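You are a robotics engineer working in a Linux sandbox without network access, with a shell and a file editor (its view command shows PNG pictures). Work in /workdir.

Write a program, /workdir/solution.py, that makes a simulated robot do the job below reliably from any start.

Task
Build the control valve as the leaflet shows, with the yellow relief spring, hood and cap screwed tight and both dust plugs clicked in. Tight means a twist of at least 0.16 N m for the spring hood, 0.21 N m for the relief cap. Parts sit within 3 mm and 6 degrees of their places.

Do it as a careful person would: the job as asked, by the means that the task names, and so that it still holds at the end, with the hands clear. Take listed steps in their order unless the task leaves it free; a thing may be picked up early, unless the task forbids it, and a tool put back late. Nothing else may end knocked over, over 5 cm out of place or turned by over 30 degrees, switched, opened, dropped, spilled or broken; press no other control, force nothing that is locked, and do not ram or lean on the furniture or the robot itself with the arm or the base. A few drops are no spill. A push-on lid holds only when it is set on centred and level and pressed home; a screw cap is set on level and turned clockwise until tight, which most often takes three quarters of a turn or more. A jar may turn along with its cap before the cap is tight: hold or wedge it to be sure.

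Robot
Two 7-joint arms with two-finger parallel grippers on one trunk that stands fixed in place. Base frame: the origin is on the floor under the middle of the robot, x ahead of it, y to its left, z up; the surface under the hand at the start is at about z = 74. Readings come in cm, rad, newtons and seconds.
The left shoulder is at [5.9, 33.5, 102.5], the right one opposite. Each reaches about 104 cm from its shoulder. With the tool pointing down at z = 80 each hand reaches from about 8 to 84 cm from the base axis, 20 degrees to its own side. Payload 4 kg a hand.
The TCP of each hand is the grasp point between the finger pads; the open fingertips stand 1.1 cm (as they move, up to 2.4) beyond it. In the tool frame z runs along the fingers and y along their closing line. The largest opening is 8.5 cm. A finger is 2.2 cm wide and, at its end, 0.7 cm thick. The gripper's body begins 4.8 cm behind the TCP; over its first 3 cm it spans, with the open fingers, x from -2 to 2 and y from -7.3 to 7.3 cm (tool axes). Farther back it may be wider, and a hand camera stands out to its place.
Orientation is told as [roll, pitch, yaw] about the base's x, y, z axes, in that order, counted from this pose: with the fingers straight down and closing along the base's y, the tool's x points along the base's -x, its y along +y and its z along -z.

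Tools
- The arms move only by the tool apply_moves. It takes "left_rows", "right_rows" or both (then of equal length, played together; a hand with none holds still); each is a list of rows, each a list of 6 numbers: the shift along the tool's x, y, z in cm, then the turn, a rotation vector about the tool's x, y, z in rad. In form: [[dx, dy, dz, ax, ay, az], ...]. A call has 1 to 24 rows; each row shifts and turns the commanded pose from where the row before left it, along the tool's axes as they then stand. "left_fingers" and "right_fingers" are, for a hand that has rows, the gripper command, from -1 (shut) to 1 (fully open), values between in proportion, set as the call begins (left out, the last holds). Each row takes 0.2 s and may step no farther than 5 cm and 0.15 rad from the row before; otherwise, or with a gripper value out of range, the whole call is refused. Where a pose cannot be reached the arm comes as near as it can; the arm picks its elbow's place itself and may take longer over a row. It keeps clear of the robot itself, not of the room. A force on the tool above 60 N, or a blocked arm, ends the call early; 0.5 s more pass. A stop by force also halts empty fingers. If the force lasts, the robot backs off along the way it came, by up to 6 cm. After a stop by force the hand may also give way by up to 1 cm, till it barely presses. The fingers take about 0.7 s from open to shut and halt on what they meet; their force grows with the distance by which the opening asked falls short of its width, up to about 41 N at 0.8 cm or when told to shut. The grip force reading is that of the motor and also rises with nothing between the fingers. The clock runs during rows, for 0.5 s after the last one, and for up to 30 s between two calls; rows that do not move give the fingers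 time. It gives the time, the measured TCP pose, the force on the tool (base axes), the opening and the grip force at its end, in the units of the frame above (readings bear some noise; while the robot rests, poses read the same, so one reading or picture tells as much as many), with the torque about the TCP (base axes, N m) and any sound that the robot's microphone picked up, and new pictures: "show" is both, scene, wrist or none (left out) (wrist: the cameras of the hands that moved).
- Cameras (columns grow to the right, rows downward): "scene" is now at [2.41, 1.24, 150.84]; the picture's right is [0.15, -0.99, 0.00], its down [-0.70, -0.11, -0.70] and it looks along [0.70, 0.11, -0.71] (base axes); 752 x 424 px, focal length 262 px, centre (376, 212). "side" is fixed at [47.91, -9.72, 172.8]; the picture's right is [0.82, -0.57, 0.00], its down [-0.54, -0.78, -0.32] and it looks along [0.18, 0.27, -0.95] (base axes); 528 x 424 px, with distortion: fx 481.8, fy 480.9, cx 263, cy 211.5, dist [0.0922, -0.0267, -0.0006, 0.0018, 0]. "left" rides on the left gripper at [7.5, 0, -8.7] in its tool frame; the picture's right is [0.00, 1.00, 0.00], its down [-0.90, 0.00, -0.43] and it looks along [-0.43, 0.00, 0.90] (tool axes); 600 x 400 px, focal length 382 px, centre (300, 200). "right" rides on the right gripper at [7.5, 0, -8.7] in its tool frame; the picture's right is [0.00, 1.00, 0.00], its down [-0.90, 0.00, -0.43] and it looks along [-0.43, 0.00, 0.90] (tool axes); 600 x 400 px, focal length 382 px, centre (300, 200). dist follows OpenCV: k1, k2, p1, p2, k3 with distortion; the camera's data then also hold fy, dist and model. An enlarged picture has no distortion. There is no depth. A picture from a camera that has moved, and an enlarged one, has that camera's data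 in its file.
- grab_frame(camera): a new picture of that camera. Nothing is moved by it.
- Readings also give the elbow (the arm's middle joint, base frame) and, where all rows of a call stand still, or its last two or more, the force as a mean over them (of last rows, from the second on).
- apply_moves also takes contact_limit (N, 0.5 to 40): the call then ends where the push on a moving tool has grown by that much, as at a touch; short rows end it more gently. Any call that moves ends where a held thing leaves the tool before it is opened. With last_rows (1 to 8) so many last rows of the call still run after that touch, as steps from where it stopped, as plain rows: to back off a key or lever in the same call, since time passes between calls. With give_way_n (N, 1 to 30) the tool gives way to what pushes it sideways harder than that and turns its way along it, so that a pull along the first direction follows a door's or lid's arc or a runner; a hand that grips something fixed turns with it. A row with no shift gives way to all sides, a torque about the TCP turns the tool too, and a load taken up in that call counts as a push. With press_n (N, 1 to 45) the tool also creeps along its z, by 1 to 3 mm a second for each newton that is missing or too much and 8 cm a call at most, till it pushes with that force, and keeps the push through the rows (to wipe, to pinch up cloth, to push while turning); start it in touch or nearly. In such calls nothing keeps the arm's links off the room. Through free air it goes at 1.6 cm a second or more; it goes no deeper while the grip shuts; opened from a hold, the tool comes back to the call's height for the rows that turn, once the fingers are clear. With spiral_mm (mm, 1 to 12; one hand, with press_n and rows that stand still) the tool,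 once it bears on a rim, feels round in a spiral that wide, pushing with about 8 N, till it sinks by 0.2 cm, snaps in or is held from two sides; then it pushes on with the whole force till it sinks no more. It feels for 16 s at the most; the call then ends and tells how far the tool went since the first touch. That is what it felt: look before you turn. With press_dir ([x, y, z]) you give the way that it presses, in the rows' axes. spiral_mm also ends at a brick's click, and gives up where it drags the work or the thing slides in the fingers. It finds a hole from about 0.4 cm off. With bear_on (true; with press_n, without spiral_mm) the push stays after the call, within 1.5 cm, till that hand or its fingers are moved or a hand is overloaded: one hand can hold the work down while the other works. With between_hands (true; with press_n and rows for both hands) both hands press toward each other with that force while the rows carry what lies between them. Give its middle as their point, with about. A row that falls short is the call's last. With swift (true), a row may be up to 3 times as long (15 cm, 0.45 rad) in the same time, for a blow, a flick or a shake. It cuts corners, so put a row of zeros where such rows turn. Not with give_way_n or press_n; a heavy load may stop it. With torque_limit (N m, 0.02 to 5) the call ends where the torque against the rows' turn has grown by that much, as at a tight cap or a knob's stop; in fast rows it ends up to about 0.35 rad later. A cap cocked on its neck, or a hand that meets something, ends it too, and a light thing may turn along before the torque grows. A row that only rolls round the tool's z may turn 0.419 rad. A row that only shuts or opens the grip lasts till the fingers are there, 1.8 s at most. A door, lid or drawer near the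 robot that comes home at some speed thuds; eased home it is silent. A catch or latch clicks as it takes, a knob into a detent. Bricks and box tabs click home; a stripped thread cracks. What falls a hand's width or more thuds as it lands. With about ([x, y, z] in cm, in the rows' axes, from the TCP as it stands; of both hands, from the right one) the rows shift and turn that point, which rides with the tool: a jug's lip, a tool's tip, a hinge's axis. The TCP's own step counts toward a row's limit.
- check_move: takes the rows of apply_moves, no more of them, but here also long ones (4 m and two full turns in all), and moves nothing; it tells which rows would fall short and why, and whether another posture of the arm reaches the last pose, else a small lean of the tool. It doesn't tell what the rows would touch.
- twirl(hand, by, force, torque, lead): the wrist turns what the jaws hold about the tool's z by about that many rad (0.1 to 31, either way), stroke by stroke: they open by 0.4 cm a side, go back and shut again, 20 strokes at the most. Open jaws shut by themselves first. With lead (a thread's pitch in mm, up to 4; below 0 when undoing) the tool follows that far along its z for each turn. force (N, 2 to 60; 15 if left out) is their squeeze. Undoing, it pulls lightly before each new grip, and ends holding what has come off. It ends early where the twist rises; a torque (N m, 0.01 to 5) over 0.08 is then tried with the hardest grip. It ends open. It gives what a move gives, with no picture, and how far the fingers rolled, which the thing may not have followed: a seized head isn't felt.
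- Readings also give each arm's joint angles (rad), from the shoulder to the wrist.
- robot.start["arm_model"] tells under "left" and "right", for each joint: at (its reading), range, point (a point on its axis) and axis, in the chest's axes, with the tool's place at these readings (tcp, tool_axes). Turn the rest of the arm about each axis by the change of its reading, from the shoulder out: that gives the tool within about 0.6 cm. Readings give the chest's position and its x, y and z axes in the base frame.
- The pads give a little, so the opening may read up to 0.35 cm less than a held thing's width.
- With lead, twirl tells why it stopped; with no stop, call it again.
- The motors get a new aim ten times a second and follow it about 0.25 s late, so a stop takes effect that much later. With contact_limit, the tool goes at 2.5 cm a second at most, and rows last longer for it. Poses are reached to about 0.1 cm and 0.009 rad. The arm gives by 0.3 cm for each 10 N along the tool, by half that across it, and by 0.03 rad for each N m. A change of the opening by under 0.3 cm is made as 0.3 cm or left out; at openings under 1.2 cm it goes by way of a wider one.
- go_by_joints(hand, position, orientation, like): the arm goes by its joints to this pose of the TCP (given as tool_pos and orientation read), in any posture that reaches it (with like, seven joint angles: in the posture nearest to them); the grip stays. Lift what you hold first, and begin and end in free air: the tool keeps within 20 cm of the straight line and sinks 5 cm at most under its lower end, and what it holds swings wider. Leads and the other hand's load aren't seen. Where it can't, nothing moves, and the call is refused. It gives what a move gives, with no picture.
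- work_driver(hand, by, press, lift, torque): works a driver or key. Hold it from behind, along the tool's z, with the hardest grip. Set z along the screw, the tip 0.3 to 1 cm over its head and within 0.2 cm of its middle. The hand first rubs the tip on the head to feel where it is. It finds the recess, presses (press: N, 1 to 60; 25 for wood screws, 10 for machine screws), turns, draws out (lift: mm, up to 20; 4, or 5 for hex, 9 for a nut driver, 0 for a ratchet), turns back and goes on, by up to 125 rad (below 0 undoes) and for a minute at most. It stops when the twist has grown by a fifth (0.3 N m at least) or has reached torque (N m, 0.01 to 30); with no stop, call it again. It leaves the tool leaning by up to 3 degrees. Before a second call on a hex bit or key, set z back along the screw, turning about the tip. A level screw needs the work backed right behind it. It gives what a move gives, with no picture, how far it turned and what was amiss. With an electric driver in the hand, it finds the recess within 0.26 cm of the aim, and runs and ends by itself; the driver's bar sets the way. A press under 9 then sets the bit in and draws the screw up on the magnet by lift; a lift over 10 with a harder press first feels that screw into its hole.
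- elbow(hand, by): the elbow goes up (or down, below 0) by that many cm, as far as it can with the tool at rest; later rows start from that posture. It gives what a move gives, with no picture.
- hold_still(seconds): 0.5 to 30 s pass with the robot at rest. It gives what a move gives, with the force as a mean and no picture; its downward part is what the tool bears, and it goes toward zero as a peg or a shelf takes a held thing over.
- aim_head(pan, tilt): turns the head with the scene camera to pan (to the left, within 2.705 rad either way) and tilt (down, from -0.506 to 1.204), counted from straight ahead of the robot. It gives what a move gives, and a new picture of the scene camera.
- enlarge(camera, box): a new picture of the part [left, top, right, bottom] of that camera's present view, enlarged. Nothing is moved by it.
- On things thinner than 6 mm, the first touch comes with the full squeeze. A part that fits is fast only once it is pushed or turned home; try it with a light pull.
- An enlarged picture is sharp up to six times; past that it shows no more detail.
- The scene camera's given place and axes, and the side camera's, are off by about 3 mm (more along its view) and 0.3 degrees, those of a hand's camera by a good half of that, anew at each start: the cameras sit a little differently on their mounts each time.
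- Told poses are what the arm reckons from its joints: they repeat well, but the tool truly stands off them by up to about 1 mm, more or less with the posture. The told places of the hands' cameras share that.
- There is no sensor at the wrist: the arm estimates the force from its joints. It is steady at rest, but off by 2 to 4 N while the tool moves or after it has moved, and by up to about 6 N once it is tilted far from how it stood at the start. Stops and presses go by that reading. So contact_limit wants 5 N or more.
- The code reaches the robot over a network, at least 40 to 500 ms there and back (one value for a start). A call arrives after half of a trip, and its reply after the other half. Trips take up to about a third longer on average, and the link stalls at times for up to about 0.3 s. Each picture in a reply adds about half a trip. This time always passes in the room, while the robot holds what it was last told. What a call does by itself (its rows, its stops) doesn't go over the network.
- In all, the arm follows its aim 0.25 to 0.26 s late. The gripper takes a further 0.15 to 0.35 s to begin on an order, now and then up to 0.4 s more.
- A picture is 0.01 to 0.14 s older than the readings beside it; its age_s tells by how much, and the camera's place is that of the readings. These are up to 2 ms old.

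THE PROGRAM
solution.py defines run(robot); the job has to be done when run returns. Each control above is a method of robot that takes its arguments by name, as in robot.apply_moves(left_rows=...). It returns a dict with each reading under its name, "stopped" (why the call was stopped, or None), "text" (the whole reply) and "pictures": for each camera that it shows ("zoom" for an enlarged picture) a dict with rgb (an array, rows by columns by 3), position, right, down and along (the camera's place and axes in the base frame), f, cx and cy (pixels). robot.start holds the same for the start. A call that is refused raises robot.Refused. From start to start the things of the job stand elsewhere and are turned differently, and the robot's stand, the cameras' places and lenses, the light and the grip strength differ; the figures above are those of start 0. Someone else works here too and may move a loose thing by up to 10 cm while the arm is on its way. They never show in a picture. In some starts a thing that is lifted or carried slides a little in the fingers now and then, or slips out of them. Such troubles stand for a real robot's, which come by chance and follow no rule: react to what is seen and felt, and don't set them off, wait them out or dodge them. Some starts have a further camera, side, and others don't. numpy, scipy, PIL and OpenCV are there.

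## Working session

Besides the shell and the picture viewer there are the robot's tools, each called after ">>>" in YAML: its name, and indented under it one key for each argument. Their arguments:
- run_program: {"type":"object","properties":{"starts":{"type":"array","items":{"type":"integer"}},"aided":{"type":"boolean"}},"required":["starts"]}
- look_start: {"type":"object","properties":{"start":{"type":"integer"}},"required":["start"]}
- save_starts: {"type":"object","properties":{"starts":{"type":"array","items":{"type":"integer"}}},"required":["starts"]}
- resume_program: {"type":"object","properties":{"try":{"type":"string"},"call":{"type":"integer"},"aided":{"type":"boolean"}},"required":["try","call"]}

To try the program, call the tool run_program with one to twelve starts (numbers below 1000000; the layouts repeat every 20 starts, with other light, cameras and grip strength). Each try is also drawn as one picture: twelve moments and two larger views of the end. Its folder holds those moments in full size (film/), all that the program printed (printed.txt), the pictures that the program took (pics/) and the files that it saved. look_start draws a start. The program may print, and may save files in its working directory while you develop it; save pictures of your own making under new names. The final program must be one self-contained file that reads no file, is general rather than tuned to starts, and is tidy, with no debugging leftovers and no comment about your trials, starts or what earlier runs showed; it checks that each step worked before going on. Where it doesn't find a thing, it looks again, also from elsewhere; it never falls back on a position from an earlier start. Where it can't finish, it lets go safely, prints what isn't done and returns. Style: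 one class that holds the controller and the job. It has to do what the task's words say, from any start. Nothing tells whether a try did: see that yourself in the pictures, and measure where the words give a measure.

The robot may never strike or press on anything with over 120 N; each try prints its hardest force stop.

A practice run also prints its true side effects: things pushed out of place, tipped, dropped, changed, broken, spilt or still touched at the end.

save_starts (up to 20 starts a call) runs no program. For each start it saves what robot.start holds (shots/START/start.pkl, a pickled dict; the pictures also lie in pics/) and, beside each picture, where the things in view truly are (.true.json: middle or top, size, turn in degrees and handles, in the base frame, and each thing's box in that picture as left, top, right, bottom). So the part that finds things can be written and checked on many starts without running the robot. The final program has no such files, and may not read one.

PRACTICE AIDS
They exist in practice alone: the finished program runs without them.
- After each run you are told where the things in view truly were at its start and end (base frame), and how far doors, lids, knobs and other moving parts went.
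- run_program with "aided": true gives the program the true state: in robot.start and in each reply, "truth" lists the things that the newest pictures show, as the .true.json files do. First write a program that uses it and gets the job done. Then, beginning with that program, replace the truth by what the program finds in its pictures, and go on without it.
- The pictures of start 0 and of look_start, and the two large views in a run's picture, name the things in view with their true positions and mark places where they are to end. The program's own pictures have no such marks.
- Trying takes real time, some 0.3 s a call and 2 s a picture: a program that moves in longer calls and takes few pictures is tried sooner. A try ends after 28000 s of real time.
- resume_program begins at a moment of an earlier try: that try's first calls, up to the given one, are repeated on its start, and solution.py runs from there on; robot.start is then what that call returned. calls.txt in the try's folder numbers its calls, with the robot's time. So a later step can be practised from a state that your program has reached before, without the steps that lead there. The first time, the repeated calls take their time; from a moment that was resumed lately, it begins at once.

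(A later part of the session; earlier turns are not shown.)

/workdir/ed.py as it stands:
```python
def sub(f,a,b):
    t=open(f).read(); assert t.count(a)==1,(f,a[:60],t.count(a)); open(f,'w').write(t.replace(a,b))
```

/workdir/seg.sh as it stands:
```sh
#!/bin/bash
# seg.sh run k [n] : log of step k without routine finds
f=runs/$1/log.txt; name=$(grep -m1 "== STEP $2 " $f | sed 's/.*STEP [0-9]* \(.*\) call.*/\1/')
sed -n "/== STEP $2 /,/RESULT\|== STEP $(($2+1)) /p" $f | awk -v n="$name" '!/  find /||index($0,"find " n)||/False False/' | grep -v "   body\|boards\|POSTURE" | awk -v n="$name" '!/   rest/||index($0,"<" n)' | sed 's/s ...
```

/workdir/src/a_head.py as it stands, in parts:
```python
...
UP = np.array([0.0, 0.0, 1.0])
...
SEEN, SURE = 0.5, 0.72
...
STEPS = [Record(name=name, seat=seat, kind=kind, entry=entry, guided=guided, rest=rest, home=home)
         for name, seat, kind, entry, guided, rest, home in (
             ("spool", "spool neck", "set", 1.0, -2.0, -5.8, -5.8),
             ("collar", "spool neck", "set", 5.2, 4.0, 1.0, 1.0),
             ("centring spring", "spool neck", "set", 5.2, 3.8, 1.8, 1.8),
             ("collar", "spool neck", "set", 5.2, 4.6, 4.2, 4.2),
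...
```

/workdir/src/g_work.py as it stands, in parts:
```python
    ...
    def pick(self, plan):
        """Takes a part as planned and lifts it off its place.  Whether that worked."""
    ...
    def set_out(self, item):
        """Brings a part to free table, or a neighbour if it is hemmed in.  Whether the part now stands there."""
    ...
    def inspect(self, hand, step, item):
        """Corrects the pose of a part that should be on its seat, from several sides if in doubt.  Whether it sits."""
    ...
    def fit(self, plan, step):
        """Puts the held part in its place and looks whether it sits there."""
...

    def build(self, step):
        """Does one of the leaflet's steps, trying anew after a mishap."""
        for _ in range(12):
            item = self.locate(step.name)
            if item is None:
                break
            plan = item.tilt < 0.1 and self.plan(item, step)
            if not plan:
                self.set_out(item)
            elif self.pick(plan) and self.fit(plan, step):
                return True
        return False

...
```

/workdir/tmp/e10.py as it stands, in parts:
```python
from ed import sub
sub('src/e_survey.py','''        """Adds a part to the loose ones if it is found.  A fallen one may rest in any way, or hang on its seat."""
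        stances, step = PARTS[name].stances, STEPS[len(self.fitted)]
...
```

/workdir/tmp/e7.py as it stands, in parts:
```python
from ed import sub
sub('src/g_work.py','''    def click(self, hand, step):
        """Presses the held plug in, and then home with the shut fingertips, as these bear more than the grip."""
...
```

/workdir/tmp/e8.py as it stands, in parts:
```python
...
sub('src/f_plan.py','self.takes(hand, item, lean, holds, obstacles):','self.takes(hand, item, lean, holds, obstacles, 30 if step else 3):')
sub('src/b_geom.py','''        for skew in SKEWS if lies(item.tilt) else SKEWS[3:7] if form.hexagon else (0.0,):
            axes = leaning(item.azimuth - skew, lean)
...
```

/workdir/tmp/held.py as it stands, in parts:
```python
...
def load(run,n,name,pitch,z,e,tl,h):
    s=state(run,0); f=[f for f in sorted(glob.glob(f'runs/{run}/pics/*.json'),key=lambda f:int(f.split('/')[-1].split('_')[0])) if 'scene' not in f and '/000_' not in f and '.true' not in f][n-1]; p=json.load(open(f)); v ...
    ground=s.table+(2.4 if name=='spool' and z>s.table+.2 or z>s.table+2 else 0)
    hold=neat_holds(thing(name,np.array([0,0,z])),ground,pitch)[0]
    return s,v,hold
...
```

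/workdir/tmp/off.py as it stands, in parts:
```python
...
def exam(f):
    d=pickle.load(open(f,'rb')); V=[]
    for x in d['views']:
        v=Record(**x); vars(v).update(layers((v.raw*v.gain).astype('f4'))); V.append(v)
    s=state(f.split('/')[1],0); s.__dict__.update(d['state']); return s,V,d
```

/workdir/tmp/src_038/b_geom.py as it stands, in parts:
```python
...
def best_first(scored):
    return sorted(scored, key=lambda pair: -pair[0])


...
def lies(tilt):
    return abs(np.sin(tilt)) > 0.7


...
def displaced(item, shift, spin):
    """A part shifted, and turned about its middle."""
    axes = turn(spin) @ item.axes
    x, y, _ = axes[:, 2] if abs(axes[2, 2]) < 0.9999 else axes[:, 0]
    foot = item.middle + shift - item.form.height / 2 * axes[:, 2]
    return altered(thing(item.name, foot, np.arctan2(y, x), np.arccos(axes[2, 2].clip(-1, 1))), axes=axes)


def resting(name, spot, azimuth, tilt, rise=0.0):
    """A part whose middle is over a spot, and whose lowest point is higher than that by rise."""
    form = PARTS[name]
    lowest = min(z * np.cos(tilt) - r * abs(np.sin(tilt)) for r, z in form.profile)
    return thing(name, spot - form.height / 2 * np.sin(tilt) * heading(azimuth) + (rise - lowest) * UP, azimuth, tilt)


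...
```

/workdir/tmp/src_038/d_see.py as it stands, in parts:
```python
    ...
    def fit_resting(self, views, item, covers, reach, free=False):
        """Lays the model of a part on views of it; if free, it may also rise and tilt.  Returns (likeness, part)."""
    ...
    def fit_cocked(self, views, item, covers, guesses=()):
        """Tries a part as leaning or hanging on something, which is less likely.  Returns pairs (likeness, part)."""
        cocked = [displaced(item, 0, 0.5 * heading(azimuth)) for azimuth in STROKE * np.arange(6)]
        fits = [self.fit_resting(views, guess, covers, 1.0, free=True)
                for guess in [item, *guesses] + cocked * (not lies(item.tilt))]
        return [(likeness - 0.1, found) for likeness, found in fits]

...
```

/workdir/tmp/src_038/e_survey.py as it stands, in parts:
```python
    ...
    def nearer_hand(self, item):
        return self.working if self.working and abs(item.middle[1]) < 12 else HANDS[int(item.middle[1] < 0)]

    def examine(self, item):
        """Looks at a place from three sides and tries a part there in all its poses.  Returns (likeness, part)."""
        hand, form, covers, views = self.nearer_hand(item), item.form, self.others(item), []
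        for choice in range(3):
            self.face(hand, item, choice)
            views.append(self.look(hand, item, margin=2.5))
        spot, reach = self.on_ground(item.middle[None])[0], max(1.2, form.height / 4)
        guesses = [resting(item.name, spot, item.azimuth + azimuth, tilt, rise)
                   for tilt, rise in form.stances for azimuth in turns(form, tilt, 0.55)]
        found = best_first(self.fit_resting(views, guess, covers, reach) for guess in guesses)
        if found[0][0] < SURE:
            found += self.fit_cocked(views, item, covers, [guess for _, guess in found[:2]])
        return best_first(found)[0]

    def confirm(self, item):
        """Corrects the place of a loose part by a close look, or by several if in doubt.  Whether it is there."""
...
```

```bash
cd /workdir && ./seg.sh 044_start71 5 | cut -c1-200 | head -40; echo ------; ./seg.sh 044_start71 9 | cut -c1-200 | head -50
```

```text
[1714] == STEP 5 poppet call 753 cpu 1789
[1734] rest v315 <poppet [59.98,-4.83,73.9] a0 t0> 0.76 [-0.0,-0.0,0.0] E[0.06,-0.05,0.1] t0
[1734] pick <poppet [59.98,-4.83,73.9] a0 t0> right cost 4.32 pitch 0.33 w 0.60 from <poppet [59.98,-4.83,73.9] a30 t0> to <poppet [70.94,1.9,80.2] a38 t0>
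[1743] rest v317 <poppet [59.97,-4.94,73.9] a0 t0> 0.81 [-0.02,-0.11,0.0] E[0.05,0.01,0.1] t0
[1750] picked True 0.59 [0.67,0.76,0.33,1.63,-0.53,0.5,0.49]
[1755] ! heard: thud
[1758] DROP poppet 0.98 (((77.00 4.00 74.50) 96))
[1767] sighted v320 poppet False D ((0.21 0.96) (0.19 0.96) (0.20 0.96)) (0.18 0.04) <poppet [70.94,1.9,80.2] a37 t0> E[6.33,-1.05,-7.8] t96
[1777] exam v321 <poppet [71.24,0.8,79.93] a157 t25> 0.27 E[7.14,-0.63,-7.33] t96 0:0.12 96:0.22 F:0.37 8s
[1777] SURVEY poppet
[1868] exam v348 <poppet [76.84,6.22,74.63] a-85 t96> 0.77 E[0.05,-0.13,0.1] t96 0:0.28 96:0.77 4s
[1868] find poppet <poppet [76.84,6.22,74.63] a-85 t96> E[0.05,-0.13,0.1] t96 ((0.17 0.16) (0.29 0.25)) 7s
[1881] exam v351 <poppet [76.81,6.26,74.72] a-85 t96> 0.78 E[0.09,-0.15,0.01] t96 0:0.30 96:0.78 6s
[1895] exam v354 <poppet [76.81,6.27,74.72] a-85 t96> 0.77 E[0.09,-0.17,0.01] t96 0:0.28 96:0.77 5s
[1907] exam v358 <poppet [76.86,6.21,74.61] a-86 t96> 0.78 E[0.04,-0.13,0.12] t96 0:0.28 96:0.78 5s
[1919] exam v362 <poppet [76.81,6.27,74.77] a-86 t96> 0.78 E[0.1,-0.16,-0.04] t96 0:0.31 96:0.78 5s
[1932] exam v366 <poppet [76.85,6.24,74.65] a-86 t96> 0.77 E[0.06,-0.15,0.08] t96 0:0.28 96:0.77 5s
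[1947] exam v370 <poppet [76.81,6.24,74.66] a-85 t96> 0.77 E[0.08,-0.14,0.07] t96 0:0.29 96:0.77 5s
[1959] exam v374 <poppet [76.85,6.23,74.64] a-86 t96> 0.76 E[0.05,-0.14,0.09] t96 0:0.28 96:0.76 5s
[1972] exam v378 <poppet [76.84,6.21,74.61] a-85 t96> 0.76 E[0.04,-0.12,0.12] t96 0:0.29 96:0.76 6s
[1988] exam v382 <poppet [76.84,6.21,74.63] a-85 t96> 0.77 E[0.04,-0.12,0.1] t96 0:0.30 96:0.77 5s
[2001] exam v386 <poppet [76.86,6.23,74.61] a-86 t96> 0.78 E[0.05,-0.14,0.12] t96 0:0.31 96:0.78 5s
[2014] exam v390 <poppet [76.82,6.23,74.65] a-85 t96> 0.76 E[0.07,-0.13,0.08] t96 0:0.30 96:0.76 5s
[2014] FAILED poppet
[2014] RESULT poppet False 299.10
------
[2014] == STEP 9 red plug call 928 cpu 1900
[2024] rest v394 <red plug [65.62,36.09,76.4] a0 t0> 0.92 [0.02,0.03,0.0] E[0.08,-0.09,-0.05] t0
[2024] pick <red plug [65.62,36.09,76.4] a0 t0> left cost 3.34 pitch 0.33 w 2.40 from <red plug [65.62,36.09,76.4] a0 t0> to <red plug [70.93,12.85,81.2] a-82 t0>
[2030] rest v396 <red plug [65.64,36.08,76.4] a0 t0> 0.97 [0.02,-0.01,0.0] E[0.06,-0.08,-0.05] t0
[2036] picked True 2.38 [-0.28,0.75,-0.35,1.66,0.49,0.47,-0.35]
[2039] ! heard: thud
[2042] DROP red plug -0.25 (((65.50 36.00 77.30) 0))
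[2050] exam v397 <red plug [70.32,13.04,81.21] a-173 t102> 0.29 E[-10.67,20.83,-3.72] t0 0:0.00 90:0.08 180:0.00 F:0.39 7s
[2066] sighted v402 red plug False D ((0.00 -0.21) (0.00 -0.25) (0.00 -0.27)) (0.00 0.78) <red plug [70.93,12.85,80.55] a-18 t0> E[-12.15,20.45,-4.2] t0
[2076] exam v403 <red plug [69.96,12.57,81.24] a173 t90> 0.30 E[-10.34,21.19,-3.94] t0 0:0.00 90:0.07 180:0.00 F:0.40 7s
[2076] SURVEY red plug
[2152] exam v430 <red plug [71.49,29.44,78.51] a180 t180> 0.54 E[-6.37,6.19,-0.26] t0 0:0.32 90:0.30 180:0.54 F:0.59 6s
[2152] find red plug <red plug [71.49,29.44,78.51] a180 t180> E[-6.37,6.19,-0.26] t0 ((0.05 0.04) (0.05 0.03) (0.08 0.02)) 9s
[2164] exam v433 <red plug [71.51,29.45,78.24] a-0 t180> 0.51 E[-6.39,6.18,0.01] t0 0:0.33 90:0.29 180:0.51 F:0.60 5s
[2164] pick <red plug [71.51,29.45,78.24] a-0 t180> right cost 69.44 pitch 4.19 w 2.40 from <red plug [71.51,29.45,78.24] a53 t180> to <red plug [56.52,4.32,75.2] a-53 t-90>
[2182] rest v436 <red plug [71.51,29.45,78.24] a-0 t180> 0.45 [0.0,0.0,0.0] E[1.54,8.76,0.01] t0
[2189] ! row 8 (right): CONTACT
[2192] picked False 2.84 [0.73,1.24,0.1,1.1,0.74,-0.35,-0.68]
[2203] exam v437 <red plug [71.44,29.47,78.54] a180 t180> 0.55 E[-6.32,6.16,-0.29] t0 0:0.36 90:0.29 180:0.55 F:0.63 5s
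[2203] pick <red plug [71.44,29.47,78.54] a180 t180> left cost 67.31 pitch 4.19 w 2.40 from <red plug [71.44,29.47,78.54] a0 t180> to <red plug [56.52,5.83,75.2] a53 t-90>
[2217] rest v441 <red plug [71.44,29.47,78.54] a180 t180> 0.42 [0.0,0.0,0.0] E[-5.94,6.53,-0.29] t0
[2224] picked False 2.84 [0.36,1.02,0.38,2.11,0.03,-0.99,-0.37]
[2234] exam v442 <red plug [71.48,29.52,78.45] a5 t166> 0.52 E[-6.58,6.18,-0.22] t0 0:0.34 90:0.27 180:0.51 F:0.62 6s
[2234] pick <red plug [71.48,29.52,78.45] a5 t166> left cost 67.68 pitch 4.19 w 2.40 from <red plug [71.7,29.54,78.47] a30 t180> to <red plug [56.52,5.83,75.2] a53 t-90>
[2248] rest v446 <red plug [71.48,29.52,78.45] a5 t166> 0.49 [0.0,0.0,0.0] E[-2.09,8.78,-0.22] t0
[2256] picked False 2.87 [1.06,1.35,1.06,1.86,0.0,-0.17,-1.38]
[2268] exam v447 <red plug [71.48,29.46,78.5] a12 t165> 0.51 E[-6.6,6.21,-0.29] t0 0:0.37 90:0.29 180:0.51 F:0.61 6s
[2268] pick <red plug [71.48,29.46,78.5] a12 t165> left cost 105.25 pitch 3.93 w 2.40 from <red plug [71.48,29.46,78.5] a12 t165> to <red plug [56.3,5.95,75.2] a68 t-90>
[2279] rest v451 <red plug [71.52,29.45,78.5] a12 t165> 0.55 [0.04,-0.0,0.0] E[-4.78,7.73,-0.29] t0
[2286] picked False 2.84 [0.66,1.08,0.6,2.04,-0.23,-0.75,-0.57]
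[2294] exam v452 <red plug [71.55,29.5,78.44] a-168 t180> 0.52 E[-6.43,6.23,-0.19] t0 0:0.33 90:0.27 180:0.52 F:0.61 6s
[2294] pick <red plug [71.55,29.5,78.44] a-168 t180> left cost 68.26 pitch 4.19 w 2.40 from <red plug [71.55,29.5,78.44] a-22 t180> to <red plug [56.52,5.83,75.2] a53 t-90>
[2308] rest v456 <red plug [71.55,29.5,78.44] a-168 t180> 0.45 [0.0,0.0,0.0] E[-8.12,3.77,-0.19] t0
[2315] picked False 2.87 [-0.2,1.0,-0.02,2.0,0.64,-0.93,-0.09]
[2324] exam v457 <red plug [71.58,29.52,78.43] a12 t180> 0.54 E[-6.46,6.2,-0.18] t0 0:0.37 90:0.27 180:0.54 F:0.60 7s
[2324] pick <red plug [71.58,29.52,78.43] a12 t180> left cost 68.64 pitch 4.19 w 2.40 from <red plug [71.58,29.52,78.43] a-45 t180> to <red plug [56.52,5.83,75.2] a53 t-90>
[2340] rest v461 <red plug [71.58,29.52,78.43] a12 t180> 0.39 [0.0,0.0,0.0] E[-8.95,0.35,-0.18] t0
[2343] ! row 3 (left): CONTACT
[2344] ! row 3 (left): CONTACT
[2344] picked False 3.56 [-0.48,0.99,-0.19,1.72,1.48,-0.79,-0.46]
```

```bash
cd /workdir && export W=150; ./seg.sh 044_start64 0 70 | grep -v "rest v\|held v" | tail -n +3; echo ------; ./seg.sh 044_start75 5 45 | grep -v "rest v\|held v"| tail -n +3
```

```text
[171] picked True 0.99 [-0.09,0.79,-0.34,1.33,0.35,0.75,-0.21]
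[175] ! heard: thud
[179] DROP spool 0.86 (((72.50 21.30 77.00) 92))
[193] sighted v43 spool False D ((0.36 0.10) (0.35 0.10) (0.34 0.10)) (0.33 0.23) <spool [70.98,8.19,75.71] a-20 t0> E[-3.32,12.77,-4.21] t92
[207] exam v44 <spool [73.65,8.09,82.18] a178 t90> 0.22 E[-0.67,13.73,-5.18] t92 0:0.12 90:0.22 F:0.18 19s
[207] SURVEY spool
[325] exam v71 <spool [71.21,19.76,77.01] a61 t90> 0.27 E[-1.03,-3.4,-0.01] t92 0:0.17 90:0.27 F:0.33 21s
[353] exam v74 <spool [71.02,20.22,77.39] a60 t90> 0.20 E[-0.93,-3.78,-0.39] t92 0:0.17 90:0.20 F:0.10 23s
[383] exam v77 <spool [72.92,17.71,77.19] a87 t90> 0.43 E[-0.45,-1.97,-0.19] t92 0:0.17 90:0.43 F:0.42 21s
[410] exam v80 <spool [69.58,18.75,82.14] a-100 t90> 0.46 E[1.4,8.75,-5.14] t92 0:0.19 90:0.46 F:0.36 23s
[439] exam v83 <spool [70.89,25.87,75.02] a-77 t90> 0.41 E[0.25,0.86,1.98] t92 0:0.18 90:0.41 F:0.44 19s
[464] exam v86 <spool [72.9,1.3,77.85] a165 t20> 0.29 E[-7.37,18.12,-6.01] t92 0:0.13 90:0.14 F:0.39 19s
[464] find spool False False ((0.15 0.10) (0.13 0.10) (0.15 0.14)) 161s
[583] exam v113 <spool [32.87,38.53,74.61] a-91 t90> 0.17 E[40.14,-10.03,2.39] t92 0:0.09 90:0.17 F:0.25 19s
[613] exam v116 <spool [35.41,-16.04,75.05] a-90 t90> 0.21 E[49.16,28.18,1.95] t92 0:0.08 90:0.21 F:0.22 21s
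[644] exam v119 <spool [72.5,15.88,76.44] a89 t86> 0.65 E[-0.11,-0.07,0.14] t92 0:0.17 90:0.44 F:0.75 22s
[673] exam v122 <spool [72.93,17.71,77.13] a87 t90> 0.42 E[-0.49,-1.98,-0.13] t92 0:0.17 90:0.42 F:0.42 23s
[704] exam v125 <spool [35.61,41.58,74.61] a-90 t90> 0.21 E[35.16,-18.46,2.39] t92 0:0.04 90:0.21 F:0.28 21s
[734] exam v128 <spool [72.65,22.6,76.98] a-94 t88> 0.69 E[-0.81,4.11,-0.13] t92 0:0.23 90:0.47 F:0.79 18s
[734] find spool <spool [72.65,22.6,76.98] a-94 t88> E[-0.81,4.11,-0.13] t92 ((0.10 0.09) (0.09 0.08) (0.19 0.17)) 336s
[761] exam v131 <spool [72.66,22.59,76.96] a-94 t88> 0.72 E[-0.76,4.12,-0.16] t92 0:0.16 90:0.53 F:0.82 17s
[761] pick <spool [72.66,22.59,76.96] a-94 t88> left cost 79.31 pitch -1.38 w 1.80 ROUGH0 from <spool [72.66,22.59,76.96] a86 t-88> to <spool [61.43,4
[797] picked True 1.55 [0.48,1.19,0.72,0.71,-0.53,1.39,-1.55]
[797] SET DOWN spool
[810] ! row 18 (left): CONTACT
[819] exam v135 <spool [61.63,4.71,74.96] a174 t90> 0.53 E[4.04,1.29,-0.16] t90 0:0.32 90:0.53 F:0.54 18s
[819] pick <spool [61.63,4.71,74.96] a174 t90> left cost 6.97 pitch -0.82 w 1.00 from <spool [61.63,4.71,74.96] a-6 t-90> to <spool [55.98,5.01,74.11]
[852] picked False 1.21 [1.06,0.87,0.41,2.19,-0.39,-0.49,-0.35]
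[859] exam v140 <spool [61.6,4.55,75.01] a172 t90> 0.53 E[4.05,1.27,-0.21] t90 0:0.32 90:0.53 F:0.54 18s
[859] pick <spool [61.6,4.55,75.01] a172 t90> left cost 7.41 pitch -0.52 w 1.00 from <spool [61.6,4.55,75.01] a-8 t-90> to <spool [55.98,5.01,74.11] a
[891] picked False 1.21 [1.4,1.22,0.68,2.3,-0.41,-0.85,-0.82]
[900] exam v145 <spool [61.59,4.54,75.03] a172 t90> 0.53 E[4.05,1.28,-0.23] t90 0:0.33 90:0.53 F:0.53 19s
[900] pick <spool [61.59,4.54,75.03] a172 t90> right cost 9.30 pitch 1.12 w 1.00 from <spool [61.59,4.54,75.03] a172 t90> to <spool [55.98,5.01,74.11]
[942] picked False 1.21 [0.6,0.95,-0.47,1.55,1.19,0.82,1.24]
[956] exam v149 <spool [61.69,4.45,75.02] a169 t90> 0.45 E[2.67,-3.43,-0.22] t90 0:0.30 90:0.45 F:0.46 18s
[956] SURVEY spool
[1076] exam v176 <spool [55.14,5.78,75.03] a-11 t90> 0.63 E[0.12,-0.32,-0.23] t90 0:0.26 90:0.63 F:0.64 18s
[1103] exam v179 <spool [61.78,4.53,74.85] a169 t90> 0.53 E[4.19,0.92,-0.05] t90 0:0.31 90:0.53 F:0.53 18s
[1129] exam v182 <spool [55.15,5.8,75.01] a-11 t90> 0.63 E[0.12,-0.32,-0.21] t90 0:0.07 90:0.63 F:0.63 18s
[1154] exam v185 <spool [59.3,5.07,74.73] a-12 t90> 0.47 E[-3.94,-1.49,0.07] t90 0:0.26 90:0.47 F:0.45 18s
[1178] exam v188 <spool [61.79,4.49,74.95] a169 t90> 0.51 E[4.14,1.05,-0.15] t90 0:0.24 90:0.51 F:0.51 22s
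[1209] exam v191 <spool [59.28,5.11,74.71] a-12 t90> 0.43 E[-3.87,-1.58,0.09] t90 0:0.26 90:0.43 F:0.44 15s
[1209] find spool <spool [55.14,5.78,75.03] a-11 t90> E[0.12,-0.32,-0.23] t90 ((0.10 0.09) (0.08 0.06) (0.19 0.15)) 140s
[1233] exam v194 <spool [55.17,5.8,74.92] a-12 t90> 0.63 E[0.07,-0.23,-0.12] t90 0:0.26 90:0.63 F:0.64 18s
[1233] pick <spool [55.17,5.8,74.92] a-12 t90> left cost 69.93 pitch 2.32 w 1.00 from <spool [55.17,5.8,74.92] a-12 t90> to <spool [60.34,8.36,74.91] 
[1267] picked True 0.99 [0.98,0.92,0.62,1.93,0.48,-0.36,-0.99]
[1267] SET DOWN spool
[1282] ! row 18 (left): CONTACT
[1308] exam v199 <spool [60.3,8.44,74.82] a-142 t90> 0.60 E[0.23,-0.09,-0.02] t90 0:0.21 90:0.60 F:0.61 20s
[1308] pick <spool [60.3,8.44,74.82] a-142 t90> right cost 8.31 pitch -0.82 w 1.00 from <spool [60.3,8.44,74.82] a38 t-90> to <spool [55.98,5.01,74.11
[1346] ! row 9 (right): CONTACT
[1349] picked True 0.99 [0.77,0.8,0.19,2.1,0.25,-0.52,-0.29]
[1349] SET DOWN spool
[1364] ! row 18 (right): CONTACT
[1376] exam v205 <spool [55.89,4.99,73.99] a-53 t0> 0.87 E[0.09,-0.06,0.01] t0 0:0.87 90:0.21 14s
[1376] pick <spool [55.89,4.99,73.99] a-53 t0> left cost 0.01 pitch 0.33 w 1.00 from <spool [55.89,4.99,73.99] a-30 t0> to <spool [70.98,8.19,75.71] a
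[1409] picked True 0.99 [0.31,0.61,-0.29,1.7,0.32,0.53,-0.25]
------
[1628] picked True 0.60 [-0.07,0.89,-0.43,1.43,0.69,0.54,-0.55]
[1633] ! heard: thud
[1637] DROP poppet 0.13 (((76.10 -10.00 74.50) 96))
[1651] sighted v304 poppet False D ((0.22 0.95) (0.19 0.98) (0.20 0.96)) (0.18 0.03) <poppet [71.07,11.92,80.24] a11 t0> E[-8.45,-20.84,-7.84] t96
[1667] exam v305 <poppet [71.49,10.89,79.86] a167 t32> 0.27 E[-7.44,-20.59,-7.15] t96 0:0.13 96:0.17 F:0.37 8s
[1667] SURVEY poppet
[1770] exam v332 <poppet [75.17,-11.68,74.82] a61 t96> 0.74 E[0.02,-0.17,-0.09] t96 0:0.19 96:0.74 5s
[1770] find poppet <poppet [75.17,-11.68,74.82] a61 t96> E[0.02,-0.17,-0.09] t96 ((0.15 0.09) (0.37 0.25)) 10s
[1783] exam v335 <poppet [75.18,-11.69,74.8] a61 t96> 0.73 E[-0.02,-0.16,-0.07] t96 0:0.18 96:0.73 5s
[1783] pick <poppet [75.18,-11.69,74.8] a61 t96> right cost 76.46 pitch 1.93 w 0.60 from <poppet [75.18,-11.69,74.8] a61 t96> to <poppet [52.15,7.83,7
[1810] ! row 9 (right): CONTACT
[1814] picked True 0.60 [0.14,1.23,-0.43,0.66,0.24,1.11,0.74]
[1814] SET DOWN poppet
[1828] ! row 16 (right): CONTACT
[1843] exam v339 <poppet [52.19,8.18,74.76] a175 t96> 0.76 E[-0.05,-0.04,-0.03] t96 0:0.17 96:0.76 4s
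[1843] pick <poppet [52.19,8.18,74.76] a175 t96> left cost 9.10 pitch -0.78 w 0.60 from <poppet [52.19,8.18,74.76] a-5 t-96> to <poppet [56.08,15.1,74
[1870] ! row 9 (left): CONTACT
[1874] picked True 0.60 [0.43,1.03,-0.62,2.36,2.28,1.38,-2.84]
[1874] SET DOWN poppet
[1890] ! row 17 (left): CONTACT
[1904] exam v344 <poppet [56.16,15.22,73.95] a-98 t0> 0.78 E[-0.02,-0.13,0.05] t0 0:0.78 96:0.21 5s
[1904] pick <poppet [56.16,15.22,73.95] a-98 t0> right cost 4.42 pitch 0.41 w 0.60 from <poppet [56.16,15.22,73.95] a45 t0> to <poppet [71.07,11.92,80
[1930] picked True 0.60 [0.84,0.87,0.15,1.38,-0.26,0.5,0.22]
[1932] ! row 6 (right): the held thing left the tool
[1944] sighted v351 poppet False D ((0.15 0.94) (0.18 0.95) (0.18 0.96)) (0.16 0.05) <poppet [71.07,11.92,80.24] a45 t0> E[-7.82,8.33,-7.84] t96
[1963] exam v352 <poppet [71.05,11.69,80.39] a-151 t24> 0.28 E[-6.77,8.44,-7.81] t96 0:0.13 96:0.18 F:0.38 8s
[1963] SURVEY poppet
[2073] exam v379 <poppet [57.91,14.89,74.6] a-13 t96> 0.72 E[-0.0,-0.15,0.13] t96 0:0.23 96:0.72 F:0.75 7s
[2089] exam v382 <poppet [74.17,39.12,75.52] a172 t15> 0.31 E[-15.74,-23.68,-3.05] t96 0:0.31 96:0.15 F:0.41 7s
[2105] exam v385 <poppet [69.64,17.46,77.15] a150 t27> 0.34 E[-7.77,-5.7,-4.53] t96 0:0.29 96:0.33 F:0.44 7s
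[2105] find poppet <poppet [57.91,14.89,74.6] a-13 t96> E[-0.01,-0.15,0.13] t96 ((0.16 0.07) (0.37 0.27)) 25s
[2120] exam v388 <poppet [57.93,14.9,74.63] a-13 t96> 0.73 E[-0.02,-0.15,0.1] t96 0:0.19 96:0.73 5s
[2120] pick <poppet [57.93,14.9,74.63] a-13 t96> right cost 72.89 pitch 1.93 w 0.60 from <poppet [57.93,14.9,74.63] a-13 t96> to <poppet [52.15,7.83,7
[2150] ! row 9 (right): CONTACT
[2153] picked True 0.60 [0.79,1.15,-0.01,0.77,0.25,1.1,-1.12]
[2153] SET DOWN poppet
[2171] ! row 18 (right): CONTACT
```

```bash
cd /workdir && export W=150; ./seg.sh 044_start73 6 45 | grep -v "rest v\|held v" | tail -n +3; echo ------; ./seg.sh 044_start66 8 45 | grep -v "rest v\|held v"| tail -n +3; echo -----; ./seg.sh 044_start66 7 30 | grep -v "rest v\|held v"| tail -n +3
```

```text
[1501] picked True 1.12 [-0.05,0.72,-0.13,1.64,0.03,0.46,0.21]
[1506] ! heard: thud
[1510] DROP yellow spring 0.39 (((69.30 -13.50 74.50) 90))
[1518] sighted v319 yellow spring False D ((0.00 0.11) (0.00 0.12) (0.00 0.12)) (0.00 0.17) <yellow spring [71.01,1.81,81.74] a24 t0> E[-8.8,-12.64,-8
[1527] exam v320 <yellow spring [70.06,1.62,81.62] a24 t0> 0.00 E[-7.87,-12.93,-8.58] t90 0:0.00 90:0.00 F:0.00 4s
[1527] SURVEY yellow spring
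[1609] exam v347 <yellow spring [69.44,-15.13,74.56] a93 t90> 0.48 E[-0.02,0.19,-0.06] t90 0:0.41 90:0.48 F:0.58 2s
[1621] exam v350 <yellow spring [89.77,-16.38,74.29] a127 t90> 0.40 E[-18.8,5.79,0.21] t90 0:0.29 90:0.40 F:0.45 2s
[1629] exam v353 <yellow spring [89.8,-16.3,74.31] a129 t90> 0.37 E[-18.71,6.03,0.19] t90 0:0.30 90:0.37 F:0.46 3s
[1641] exam v356 <yellow spring [69.41,-13.68,74.48] a96 t90> 0.37 E[-0.38,-1.21,0.02] t90 0:0.31 90:0.37 F:0.43 2s
[1641] find yellow spring False False ((0.12 0.08) (0.28 0.23)) 11s
[1728] exam v383 <yellow spring [70.21,-16.09,74.29] a107 t90> 0.65 E[-0.1,1.28,0.21] t90 0:0.38 90:0.65 F:0.64 2s
[1742] exam v386 <yellow spring [89.79,-16.06,73.75] a141 t53> 0.37 E[-18.76,5.93,-0.13] t90 0:0.25 90:0.34 F:0.47 2s
[1750] exam v389 <yellow spring [69.69,-14.89,74.45] a99 t90> 0.60 E[-0.16,-0.0,0.05] t90 0:0.30 90:0.60 F:0.69 3s
[1769] exam v392 <yellow spring [36.41,-53.83,74.24] a0 t0> 0.00 E[3.88,51.9,-1.2] t90 0:0.00 90:0.00 F:0.00 4s
[1783] exam v395 <yellow spring [35.35,30.74,74.13] a0 t0> 0.00 E[38.78,-40.08,-1.09] t90 0:0.00 90:0.00 F:0.00 3s
[1796] exam v398 <yellow spring [34.82,-21.06,74.32] a0 t0> 0.00 E[34.56,-7.15,-1.28] t90 0:0.00 90:0.00 F:0.00 3s
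[1796] find yellow spring <yellow spring [70.21,-16.09,74.29] a107 t90> E[0.05,1.28,0.21] t90 ((0.15 0.12) (0.33 0.23)) 23s
[1808] exam v401 <yellow spring [69.75,-15.86,74.71] a101 t87> 0.50 E[0.09,0.94,-0.29] t90 0:0.44 90:0.48 F:0.60 2s
[1816] exam v404 <yellow spring [69.56,-15.73,74.49] a95 t90> 0.52 E[0.08,0.78,0.01] t90 0:0.39 90:0.52 F:0.60 2s
[1826] exam v408 <yellow spring [70.13,-15.39,74.7] a109 t90> 0.53 E[-0.19,0.6,-0.2] t90 0:0.40 90:0.53 F:0.63 2s
[1835] exam v412 <yellow spring [69.3,-12.54,74.55] a-86 t90> 0.50 E[0.06,0.5,-0.05] t90 0:0.43 90:0.50 F:0.51 2s
[1835] SURVEY yellow spring
[1912] exam v439 <yellow spring [70.27,-16.06,74.3] a108 t90> 0.57 E[-0.14,1.28,0.2] t90 0:0.40 90:0.57 F:0.66 2s
[1922] exam v442 <yellow spring [90.89,-14.04,74.89] a-150 t90> 0.34 E[-19.6,5.55,-0.39] t90 0:0.32 90:0.34 F:0.35 2s
[1931] exam v445 <yellow spring [89.81,-16.11,73.78] a140 t54> 0.37 E[-18.72,6.13,-0.15] t90 0:0.27 90:0.36 F:0.47 3s
[1941] exam v448 <yellow spring [69.49,-14.9,74.46] a94 t90> 0.62 E[-0.1,-0.03,0.04] t90 0:0.33 90:0.62 F:0.62 4s
[1952] exam v451 <yellow spring [89.51,-16.83,74.51] a122 t90> 0.50 E[-18.49,6.39,-0.01] t90 0:0.24 90:0.50 F:0.44 3s
[1952] find yellow spring <yellow spring [69.49,-14.9,74.46] a94 t90> E[-0.09,-0.04,0.04] t90 ((0.14 0.09) (0.30 0.22)) 16s
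[1961] exam v454 <yellow spring [69.45,-15.1,74.55] a94 t90> 0.50 E[-0.01,0.16,-0.05] t90 0:0.40 90:0.50 F:0.56 2s
[1961] pick <yellow spring [69.45,-15.1,74.55] a94 t90> right cost 71.23 pitch -1.72 w 1.10 from <yellow spring [69.45,-15.1,74.55] a-86 t-90> to <yel
[1980] ! row 9 (right): CONTACT
[1983] picked True 1.12 [0.37,1.08,0.32,0.94,-0.47,1.16,-1.52]
[1983] SET DOWN yellow spring
[1996] ! row 17 (right): CONTACT
[2007] exam v457 <yellow spring [54.33,4.83,74.5] a8 t90> 0.64 E[0.01,-0.02,0.0] t90 0:0.31 90:0.64 F:0.67 2s
[2007] pick <yellow spring [54.33,4.83,74.5] a8 t90> left cost 12.03 pitch -0.52 w 1.10 from <yellow spring [57.23,5.21,74.5] a8 t-90> to <yellow spri
[2030] ! row 9 (left): CONTACT
[2033] picked True 1.12 [0.68,1.07,-0.42,2.04,2.04,1.34,-2.88]
[2033] SET DOWN yellow spring
------
[2505] picked True 2.88 [-0.55,1.13,-0.99,1.33,0.6,0.77,0.73]
[2515] DROP cap 1.14 (((70.80 -24.60 78.20) 0))
[2526] sighted v539 cap False D ((0.16 0.10) (0.15 0.10) (0.12 0.10)) (0.29 0.46) <cap [71.09,1.8,81.75] a53 t0> E[-12.8,-23.1,-5.4] t0
[2539] exam v540 <cap [71.79,1.54,79.75] a-175 t19> 0.25 E[-12.8,-22.74,-3.3] t0 0:0.16 90:0.07 180:0.22 F:0.35 8s
[2539] SURVEY cap
[2616] exam v567 <red plug [69.62,12.41,79.41] a146 t23> 0.36 E[-230.43,69.46,-79.19] t66 0:0.27 90:0.26 180:0.25 F:0.46 7s
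[2631] exam v570 <red plug [69.51,12.82,79.54] a-180 t14> 0.32 E[-231.71,64.54,-79.36] t66 0:0.27 90:0.27 180:0.24 F:0.42 7s
[2649] exam v573 <red plug [70.23,13.01,81.15] a-172 t101> 0.39 E[-230.46,68.81,-79.88] t66 0:0.27 90:0.27 180:0.23 F:0.49 6s
[2663] exam v576 <red plug [68.71,12.52,81.56] a35 t158> 0.43 E[-231.0,66.37,-79.58] t66 0:0.28 90:0.27 180:0.25 F:0.53 7s
[2678] exam v579 <red plug [69.44,12.72,82.4] a-178 t90> 0.29 E[-231.01,64.93,-81.3] t66 0:0.28 90:0.29 180:0.25 F:0.38 5s
[2690] exam v582 <red plug [69.06,13.95,82.35] a-101 t90> 0.30 E[-228.4,73.97,-81.25] t66 0:0.25 90:0.30 180:0.30 F:0.33 5s
[2690] find red plug False False ((0.13 0.11) (0.11 0.10) (0.17 0.13)) 39s
[2710] exam v585 <cap [87.21,0.08,75.28] a5 t60> 0.50 E[-7.29,-29.78,2.0] t0 0:0.25 90:0.32 180:0.24 F:0.60 5s
[2710] find cap False False ((0.21 0.19) (0.27 0.26) (0.23 0.22)) 11s
[2798] exam v612 <red plug [69.71,12.06,79.51] a138 t32> 0.34 E[-231.01,67.98,-79.21] t66 0:0.26 90:0.26 180:0.24 F:0.44 8s
[2813] exam v615 <red plug [68.93,12.84,79.51] a-6 t7> 0.45 E[-230.81,66.96,-79.35] t66 0:0.28 90:0.28 180:0.28 F:0.55 7s
[2833] exam v618 <red plug [69.0,13.85,81.18] a-82 t117> 0.37 E[-230.06,69.31,-79.65] t66 0:0.27 90:0.30 180:0.24 F:0.47 7s
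[2849] exam v621 <red plug [67.81,12.68,80.57] a5 t78> 0.34 E[-230.23,68.17,-79.67] t66 0:0.26 90:0.32 180:0.23 F:0.44 5s
[2862] exam v624 <red plug [68.8,12.48,81.49] a29 t150> 0.38 E[-231.04,66.89,-79.56] t66 0:0.28 90:0.29 180:0.23 F:0.48 7s
[2862] find red plug False False ((0.11 0.07) (0.09 0.06) (0.16 0.08)) 40s
[2889] exam v627 <cap [87.24,0.17,75.25] a3 t60> 0.52 E[-7.26,-29.84,2.03] t0 0:0.26 90:0.37 180:0.24 F:0.62 5s
[2889] find cap <cap [87.24,0.17,75.25] a3 t60> E[-7.26,-29.84,2.03] t0 ((0.21 0.19) (0.27 0.26) (0.23 0.22)) 16s
[2900] exam v630 <cap [87.66,0.11,75.02] a5 t50> 0.78 E[-7.7,-29.86,1.98] t0 0:0.22 90:0.33 180:0.24 F:0.88 5s
[2900] pick <cap [87.66,0.11,75.02] a5 t50> right cost 53.46 pitch 1.62 w 3.00 ROUGH0 from <cap [87.66,0.11,75.02] a5 t50> to <cap [56.94,3.86,75.16] 
[2928] picked True 3.32 [0.4,1.26,-0.24,0.75,0.89,0.56,-0.92]
[2928] SET DOWN cap
[2942] ! row 18 (right): CONTACT
[2963] exam v634 <cap [55.89,4.31,75.51] a123 t90> 0.92 E[-5.95,-33.85,2.69] t0 0:0.19 90:0.92 180:0.23 5s
[2963] pick <cap [55.89,4.31,75.51] a123 t90> left cost 6.23 pitch -0.52 w 2.90 from <cap [55.89,4.31,75.51] a-57 t-90> to <cap [56.08,4.98,74.05] a-9
[2988] picked True 3.36 [0.46,1.03,0.48,2.22,-2.26,1.39,2.89]
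[2988] SET DOWN cap
[3001] ! row 16 (left): CONTACT
[3022] exam v640 <cap [56.19,5.07,73.93] a-68 t0> 0.93 E[27.4,-18.52,2.42] t0 0:0.93 90:0.26 180:0.63 5s
[3022] pick <cap [56.19,5.07,73.93] a-68 t0> right cost 1.44 pitch 0.50 w 2.90 from <cap [56.19,5.07,73.93] a52 t0> to <cap [71.09,1.8,82.35] a53 t0>
[3046] picked True 2.88 [0.4,0.8,-0.25,1.73,-0.05,0.16,0.44]
[3064] ! row 2 (right): it sank and bears again, or is held from two sides
-----
[2071] picked True 3.08 [-0.32,1.26,-1.15,1.0,0.81,1.2,0.94]
[2075] ! heard: thud
[2079] DROP washer 0.73 (((71.00 -3.90 90.50) 1))
[2097] sighted v437 washer False D ((0.00 -0.10) (0.07 0.99) (0.02 3.03)) (0.05 0.97) <washer [71.04,1.8,81.45] a55 t0> E[-2.75,-4.99,8.9] t1
[2107] exam v438 <washer [71.59,-0.09,81.39] a64 t71> 0.13 E[-2.46,-3.15,9.06] t1 0:0.00 90:0.01 F:0.23 4s
[2107] SURVEY washer
[2180] exam v465 <red plug [69.41,12.83,79.52] a-179 t8> 0.33 E[-230.34,69.24,-79.36] t66 0:0.27 90:0.27 180:0.25 F:0.43 7s
[2195] exam v468 <red plug [68.77,12.7,81.2] a0 t0> 0.28 E[-231.26,64.84,-81.05] t66 0:0.28 90:0.28 180:0.24 F:0.35 7s
[2214] exam v471 <red plug [68.79,12.94,81.3] a-80 t126> 0.38 E[-230.34,69.5,-79.63] t66 0:0.26 90:0.28 180:0.27 F:0.48 7s
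[2230] exam v474 <red plug [68.71,13.03,82.13] a3 t172> 0.26 E[-231.47,63.57,-80.09] t66 0:0.16 90:0.25 180:0.22 F:0.36 7s
[2245] exam v477 <red plug [68.73,13.15,81.43] a-44 t142> 0.35 E[-228.89,73.67,-79.58] t66 0:0.27 90:0.29 180:0.30 F:0.45 5s
[2258] exam v480 <red plug [68.76,11.89,81.35] a77 t109> 0.35 E[-231.66,63.84,-79.94] t66 0:0.22 90:0.26 180:0.22 F:0.45 5s
[2258] find red plug False False ((0.12 0.10) (0.10 0.08) (0.16 0.11)) 40s
[2274] exam v483 <washer [72.21,-1.67,81.41] a0 t0> 0.97 E[-0.01,-2.54,8.94] t1 0:0.97 90:0.32 2s
[2274] find washer <washer [72.21,-1.67,81.41] a0 t0> E[-0.01,-2.54,8.94] t1 ((0.35 0.29) (0.70 0.36) (0.19 0.15)) 4s
[2353] exam v510 <red plug [68.07,12.53,79.67] a21 t32> 0.32 E[-230.35,67.3,-79.37] t66 0:0.28 90:0.27 180:0.24 F:0.42 7s
[2368] exam v513 <red plug [68.98,12.73,79.44] a27 t6> 0.44 E[-231.16,65.91,-79.28] t66 0:0.29 90:0.28 180:0.22 F:0.54 7s
[2388] exam v516 <red plug [68.64,13.13,81.75] a-43 t149> 0.36 E[-230.19,69.0,-79.84] t66 0:0.28 90:0.28 180:0.25 F:0.46 7s
[2403] exam v519 <red plug [68.82,12.94,81.21] a-80 t123> 0.36 E[-230.59,68.82,-79.6] t66 0:0.27 90:0.30 180:0.24 F:0.46 5s
[2416] exam v522 <red plug [69.23,12.48,81.63] a63 t154> 0.35 E[-231.33,66.2,-79.68] t66 0:0.27 90:0.28 180:0.24 F:0.45 7s
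[2430] exam v525 <red plug [69.43,12.76,79.49] a170 t11> 0.30 E[-231.41,65.57,-79.33] t66 0:0.26 90:0.26 180:0.23 F:0.40 5s
[2430] find red plug False False ((0.10 0.06) (0.09 0.06) (0.15 0.07)) 43s
[2430] find washer <washer [72.21,-1.67,81.41] a0 t0> E[-0.41,-2.5,8.94] t1 ((0.37 0.29) (0.73 0.36) (0.13 0.11)) 4s
[2452] exam v528 <washer [72.21,-1.69,81.4] a0 t0> 0.98 E[-0.02,-2.52,8.95] t1 0:0.98 90:0.30 2s
[2452] pick <washer [72.21,-1.69,81.4] a0 t0> left cost 12.87 pitch 0.33 w 3.06 from <washer [72.21,-1.69,81.4] a-60 t0> to <washer [71.04,1.8,81.45] 
```

```bash
cd /workdir
cat tmp/off.py; ls tmp/*.py | tr '\n' ' '; grep -ln "ex[0-9*]" tmp/*.py
```

```text
import sys,glob,pickle,time,json,re; sys.path.insert(0,'.')
from PIL import Image
exec(''.join(open(f).read() for f in sorted(glob.glob('src/[a-f]_*.py'))))
def state(run,k):
    d=pickle.load(open(f'runs/{run}/cp_{k}.pkl','rb')); s=ValveBuilder.__new__(ValveBuilder); s.readings=d.pop('rd'); s.__dict__.update(d); return s
def pics(run):
    out=[]
    for f in sorted(glob.glob(f'runs/{run}/pics/*.json'),key=lambda f:int(f.split('/')[-1].split('_')[0])):
        n,c=f.split('/')[-1][:-5].split('_')[:2]
        if int(n) and c in HANDS: out.append((f,c,json.load(open(f))))
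    return out
def view(s,f,hand,p):
    lens=s.lens[hand]; rgb=np.array(Image.open(f[:-4]+'png').convert('RGB')); told=np.column_stack([p[k] for k in('right','down','along')]); ta=told@lens.axes.T
    v=s.vantage(hand,np.array(p['position'])-ta@lens.place,ta); v.opening=0.
    vars(v).update(layers((rgb*lens.gain).astype('f4')),f=p['f'],centre=np.array([p['cx'],p['cy']])-.5,axes=told@turn(lens.roll*UP),size=np.array(rgb.shape[1::-1]),hand=hand); return v
def surveys(s,run):
    P=[x for x in pics(run) if abs(x[2]['position'][2]-s.table-32)<.7 and x[2]['along'][2]<-.999 and x[2]['f']<500]
    return [P[i:i+18] for i in range(0,len(P)-17,18)]
def exam(f):
    d=pickle.load(open(f,'rb')); V=[]
    for x in d['views']:
        v=Record(**x); vars(v).update(layers((v.raw*v.gain).astype('f4'))); V.append(v)
    s=state(f.split('/')[1],0); s.__dict__.update(d['state']); return s,V,d
tmp/ba.py tmp/ba2.py tmp/bench.py tmp/body_rough.py tmp/col.py tmp/col2.py tmp/costs.py tmp/cov.py tmp/det.py tmp/det2.py tmp/det3.py tmp/det5.py tmp/df.py tmp/df2.py tmp/e1.py tmp/e10.py tmp/e2.py tmp/e3.py tmp/e4.py tmp/e5.py tmp/e6.py tmp/e7.py tmp/e8.py tmp/e9.py tmp/exl.py tmp/exm.py tmp/final_036.py tmp/final_038.py tmp/fing.py tmp/grip.py tmp/held.py tmp/held2.py tmp/heldtest.py tmp/mount.py tmp/off.py tmp/ov.py tmp/p0.py tmp/p1.py tmp/p2.py tmp/p3.py tmp/p4.py tmp/p5.py tmp/p6.py tmp/p7.py tmp/pl.py tmp/plan2.py tmp/plantest.py tmp/prof.py tmp/sat.py tmp/show.py tmp/stats.py tmp/tri.py tmp/v1.py tmp/exl.py
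tmp/ov.py
tmp/pl.py
```

```bash
cd /workdir && PYTHONPATH=. python3 - <<'E'
from ed import sub
sub('src/b_geom.py','''def resting(name''','''def end_for_end(item):
    """A lying part turned about its thickest stretch, which makes it look much the same."""
    radii, heights = np.transpose(item.form.profile)
    along = heights[radii == radii.max()].mean() - item.form.height / 2
    return displaced(item, 2 * along * item.axes[:, 2] * [1, 1, 0], np.pi * UP)


def resting(name''')
sub('src/e_survey.py','''        if found[0][0] < SURE:
''','''        if lies(found[0][1].tilt) and not form.hollow:
            found = best_first(found + [self.fit_resting(views, end_for_end(found[0][1]), covers, 1.0)])
        if found[0][0] < SURE:
''')
sub('src/g_work.py','''    def build(self, step):
        """Does one of the leaflet's steps, trying anew after a mishap."""
        for _ in range(12):
''','''    def undone(self, step):
        """Looks whether a mishap has unseated the uppermost part under a step's own.  Returns the steps to redo."""
        done, seat = STEPS[:len(self.fitted)], self.seat(step.seat)
        under = [(earlier.home, index) for index, earlier in enumerate(done) if earlier.seat == step.seat]
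        if not under or any(np.hypot(*(item.middle - seat)[:2]) < 4 for item in self.loose):
            return []
        index = max(under)[1]
        if self.inspect(self.nearer_hand(self.fitted[index]), done[index], self.fitted[index]):
            return []
        self.fitted, self.loose = self.fitted[:index], self.loose + self.fitted[index:]
        return done[index:]

    def build(self, step):
        """Does one of the leaflet's steps, trying anew after a mishap."""
        for attempt in range(12):
''')
sub('src/g_work.py','''            if not plan:
                self.set_out(item)
            elif self.pick(plan) and self.fit(plan, step):
''','''            redo = self.undone(step) if plan and attempt else []
            if not all(self.build(earlier) for earlier in redo):
                break
            if not plan:
                self.set_out(item)
            elif not redo and self.pick(plan) and self.fit(plan, step):
''')
E
cat > tmp/rev.py <<'E'
exec(open('tmp/off.py').read())
for f in sys.argv[1:]:
    s,V,d=exam(f); it=d['item']; k=iter(V); s.face=lambda *a:None; s.look=lambda *a,**kw:next(k); s.others=lambda i=None:d['covers']; s.working='left'
    q,o=s.examine(it); t=np.array(d['truth'][0]['centre'])
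    print(f[-20:],'old',round(d['q'],2),np.round(np.linalg.norm(d['found'].middle-t),2),'new',round(q,2),np.round(np.linalg.norm(o.middle-t),2),flush=True)
E
(python3 tmp/rev.py runs/044_start64/ex{077,119,128,131}.pkl & python3 tmp/rev.py runs/044_start64/ex{135,140,176,179,185}.pkl; wait)
```

```text
44_start64/ex135.pkl old 0.53 4.24 new 0.61 0.4
44_start64/ex077.pkl old 0.43 2.03 new 0.46 2.39
44_start64/ex140.pkl old 0.53 4.25 new 0.62 0.39
44_start64/ex119.pkl old 0.65 0.19 new 0.65 0.19
44_start64/ex176.pkl old 0.63 0.41 new 0.63 0.41
44_start64/ex128.pkl old 0.69 4.19 new 0.75 0.07
44_start64/ex179.pkl old 0.53 4.29 new 0.62 0.39
44_start64/ex131.pkl old 0.72 4.2 new 0.72 4.2
44_start64/ex185.pkl old 0.47 4.21 new 0.47 4.21
```

```bash
cd /workdir && PYTHONPATH=. python3 - <<'E'
from ed import sub
sub('src/e_survey.py','''for guess in guesses)
        if lies(found[0][1].tilt) and not form.hollow:
            found = best_first(found + [self.fit_resting(views, end_for_end(found[0][1]), covers, 1.0)])
        if found[0][0] < SURE:
            found += self.fit_cocked(views, item, covers, [guess for _, guess in found[:2]])
''','''for guess in guesses)[:2]
        if lies(found[0][1].tilt) and not form.hollow:
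            found.append(self.fit_resting(views, end_for_end(found[0][1]), covers, 1.0))
        if all(likeness < SURE for likeness, _ in found):
            found += self.fit_cocked(views, item, covers, [guess for _, guess in found])
''')
E
python3 - <<'E' > tmp/list.txt
import glob,pickle,sys
exec(open('/workdir/tmp/off.py').read())
for f in sorted(glob.glob('runs/044_start*/ex*.pkl')):
    d=pickle.load(open(f,'rb'))
    if d['truth'] and d['item'].name!='collar' and not d['item'].form.hollow and lies(np.radians(d['truth'][0]['tilt'])) and np.linalg.norm(d['truth'][0]['centre']-d['item'].middle)<5 and 'start71' not in f and 'start64' not in f: print(f)
E
wc -l tmp/list.txt; (python3 tmp/rev.py runs/044_start64/ex{077,131}.pkl $(awk 'NR%4==0' tmp/list.txt) & python3 tmp/rev.py $(awk 'NR%4==2' tmp/list.txt); wait)
```

```text
49 tmp/list.txt
44_start60/ex293.pkl old 0.75 0.16 new 0.75 0.16
44_start62/ex092.pkl old 0.83 0.1 new 0.83 0.1
44_start64/ex077.pkl old 0.43 2.03 new 0.46 2.39
44_start62/ex254.pkl old 0.7 0.14 new 0.7 0.14
44_start62/ex460.pkl old 0.91 0.12 new 0.91 0.12
44_start66/ex071.pkl old 0.84 0.13 new 0.84 0.13
44_start64/ex131.pkl old 0.72 4.2 new 0.72 4.2
44_start69/ex074.pkl old 0.83 0.09 new 0.83 0.09
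44_start69/ex370.pkl old 0.64 0.09 new 0.64 0.09
44_start62/ex074.pkl old 0.7 0.22 new 0.7 0.22
44_start69/ex386.pkl old 0.64 0.11 new 0.64 0.11
44_start62/ex248.pkl old 0.69 0.25 new 0.69 0.25
44_start73/ex302.pkl old 0.72 0.11 new 0.72 0.11
44_start62/ex297.pkl old 0.73 0.08 new 0.73 0.08
44_start62/ex468.pkl old 0.9 0.12 new 0.9 0.12
44_start66/ex276.pkl old 0.85 0.06 new 0.85 0.06
44_start75/ex080.pkl old 0.81 0.25 new 0.81 0.25
44_start69/ex108.pkl old 0.84 0.15 new 0.84 0.15
44_start75/ex379.pkl old 0.72 0.19 new 0.72 0.19
44_start75/ex531.pkl old 0.89 0.17 new 0.89 0.17
44_start69/ex376.pkl old 0.59 0.08 new 0.59 0.08
44_start73/ex292.pkl old 0.69 0.06 new 0.69 0.06
44_start73/ex660.pkl old 0.84 0.08 new 0.84 0.08
44_start75/ex335.pkl old 0.73 0.18 new 0.73 0.18
44_start75/ex392.pkl old 0.75 0.11 new 0.75 0.11
44_start75/ex581.pkl old 0.54 0.54 new 0.54 0.54
```

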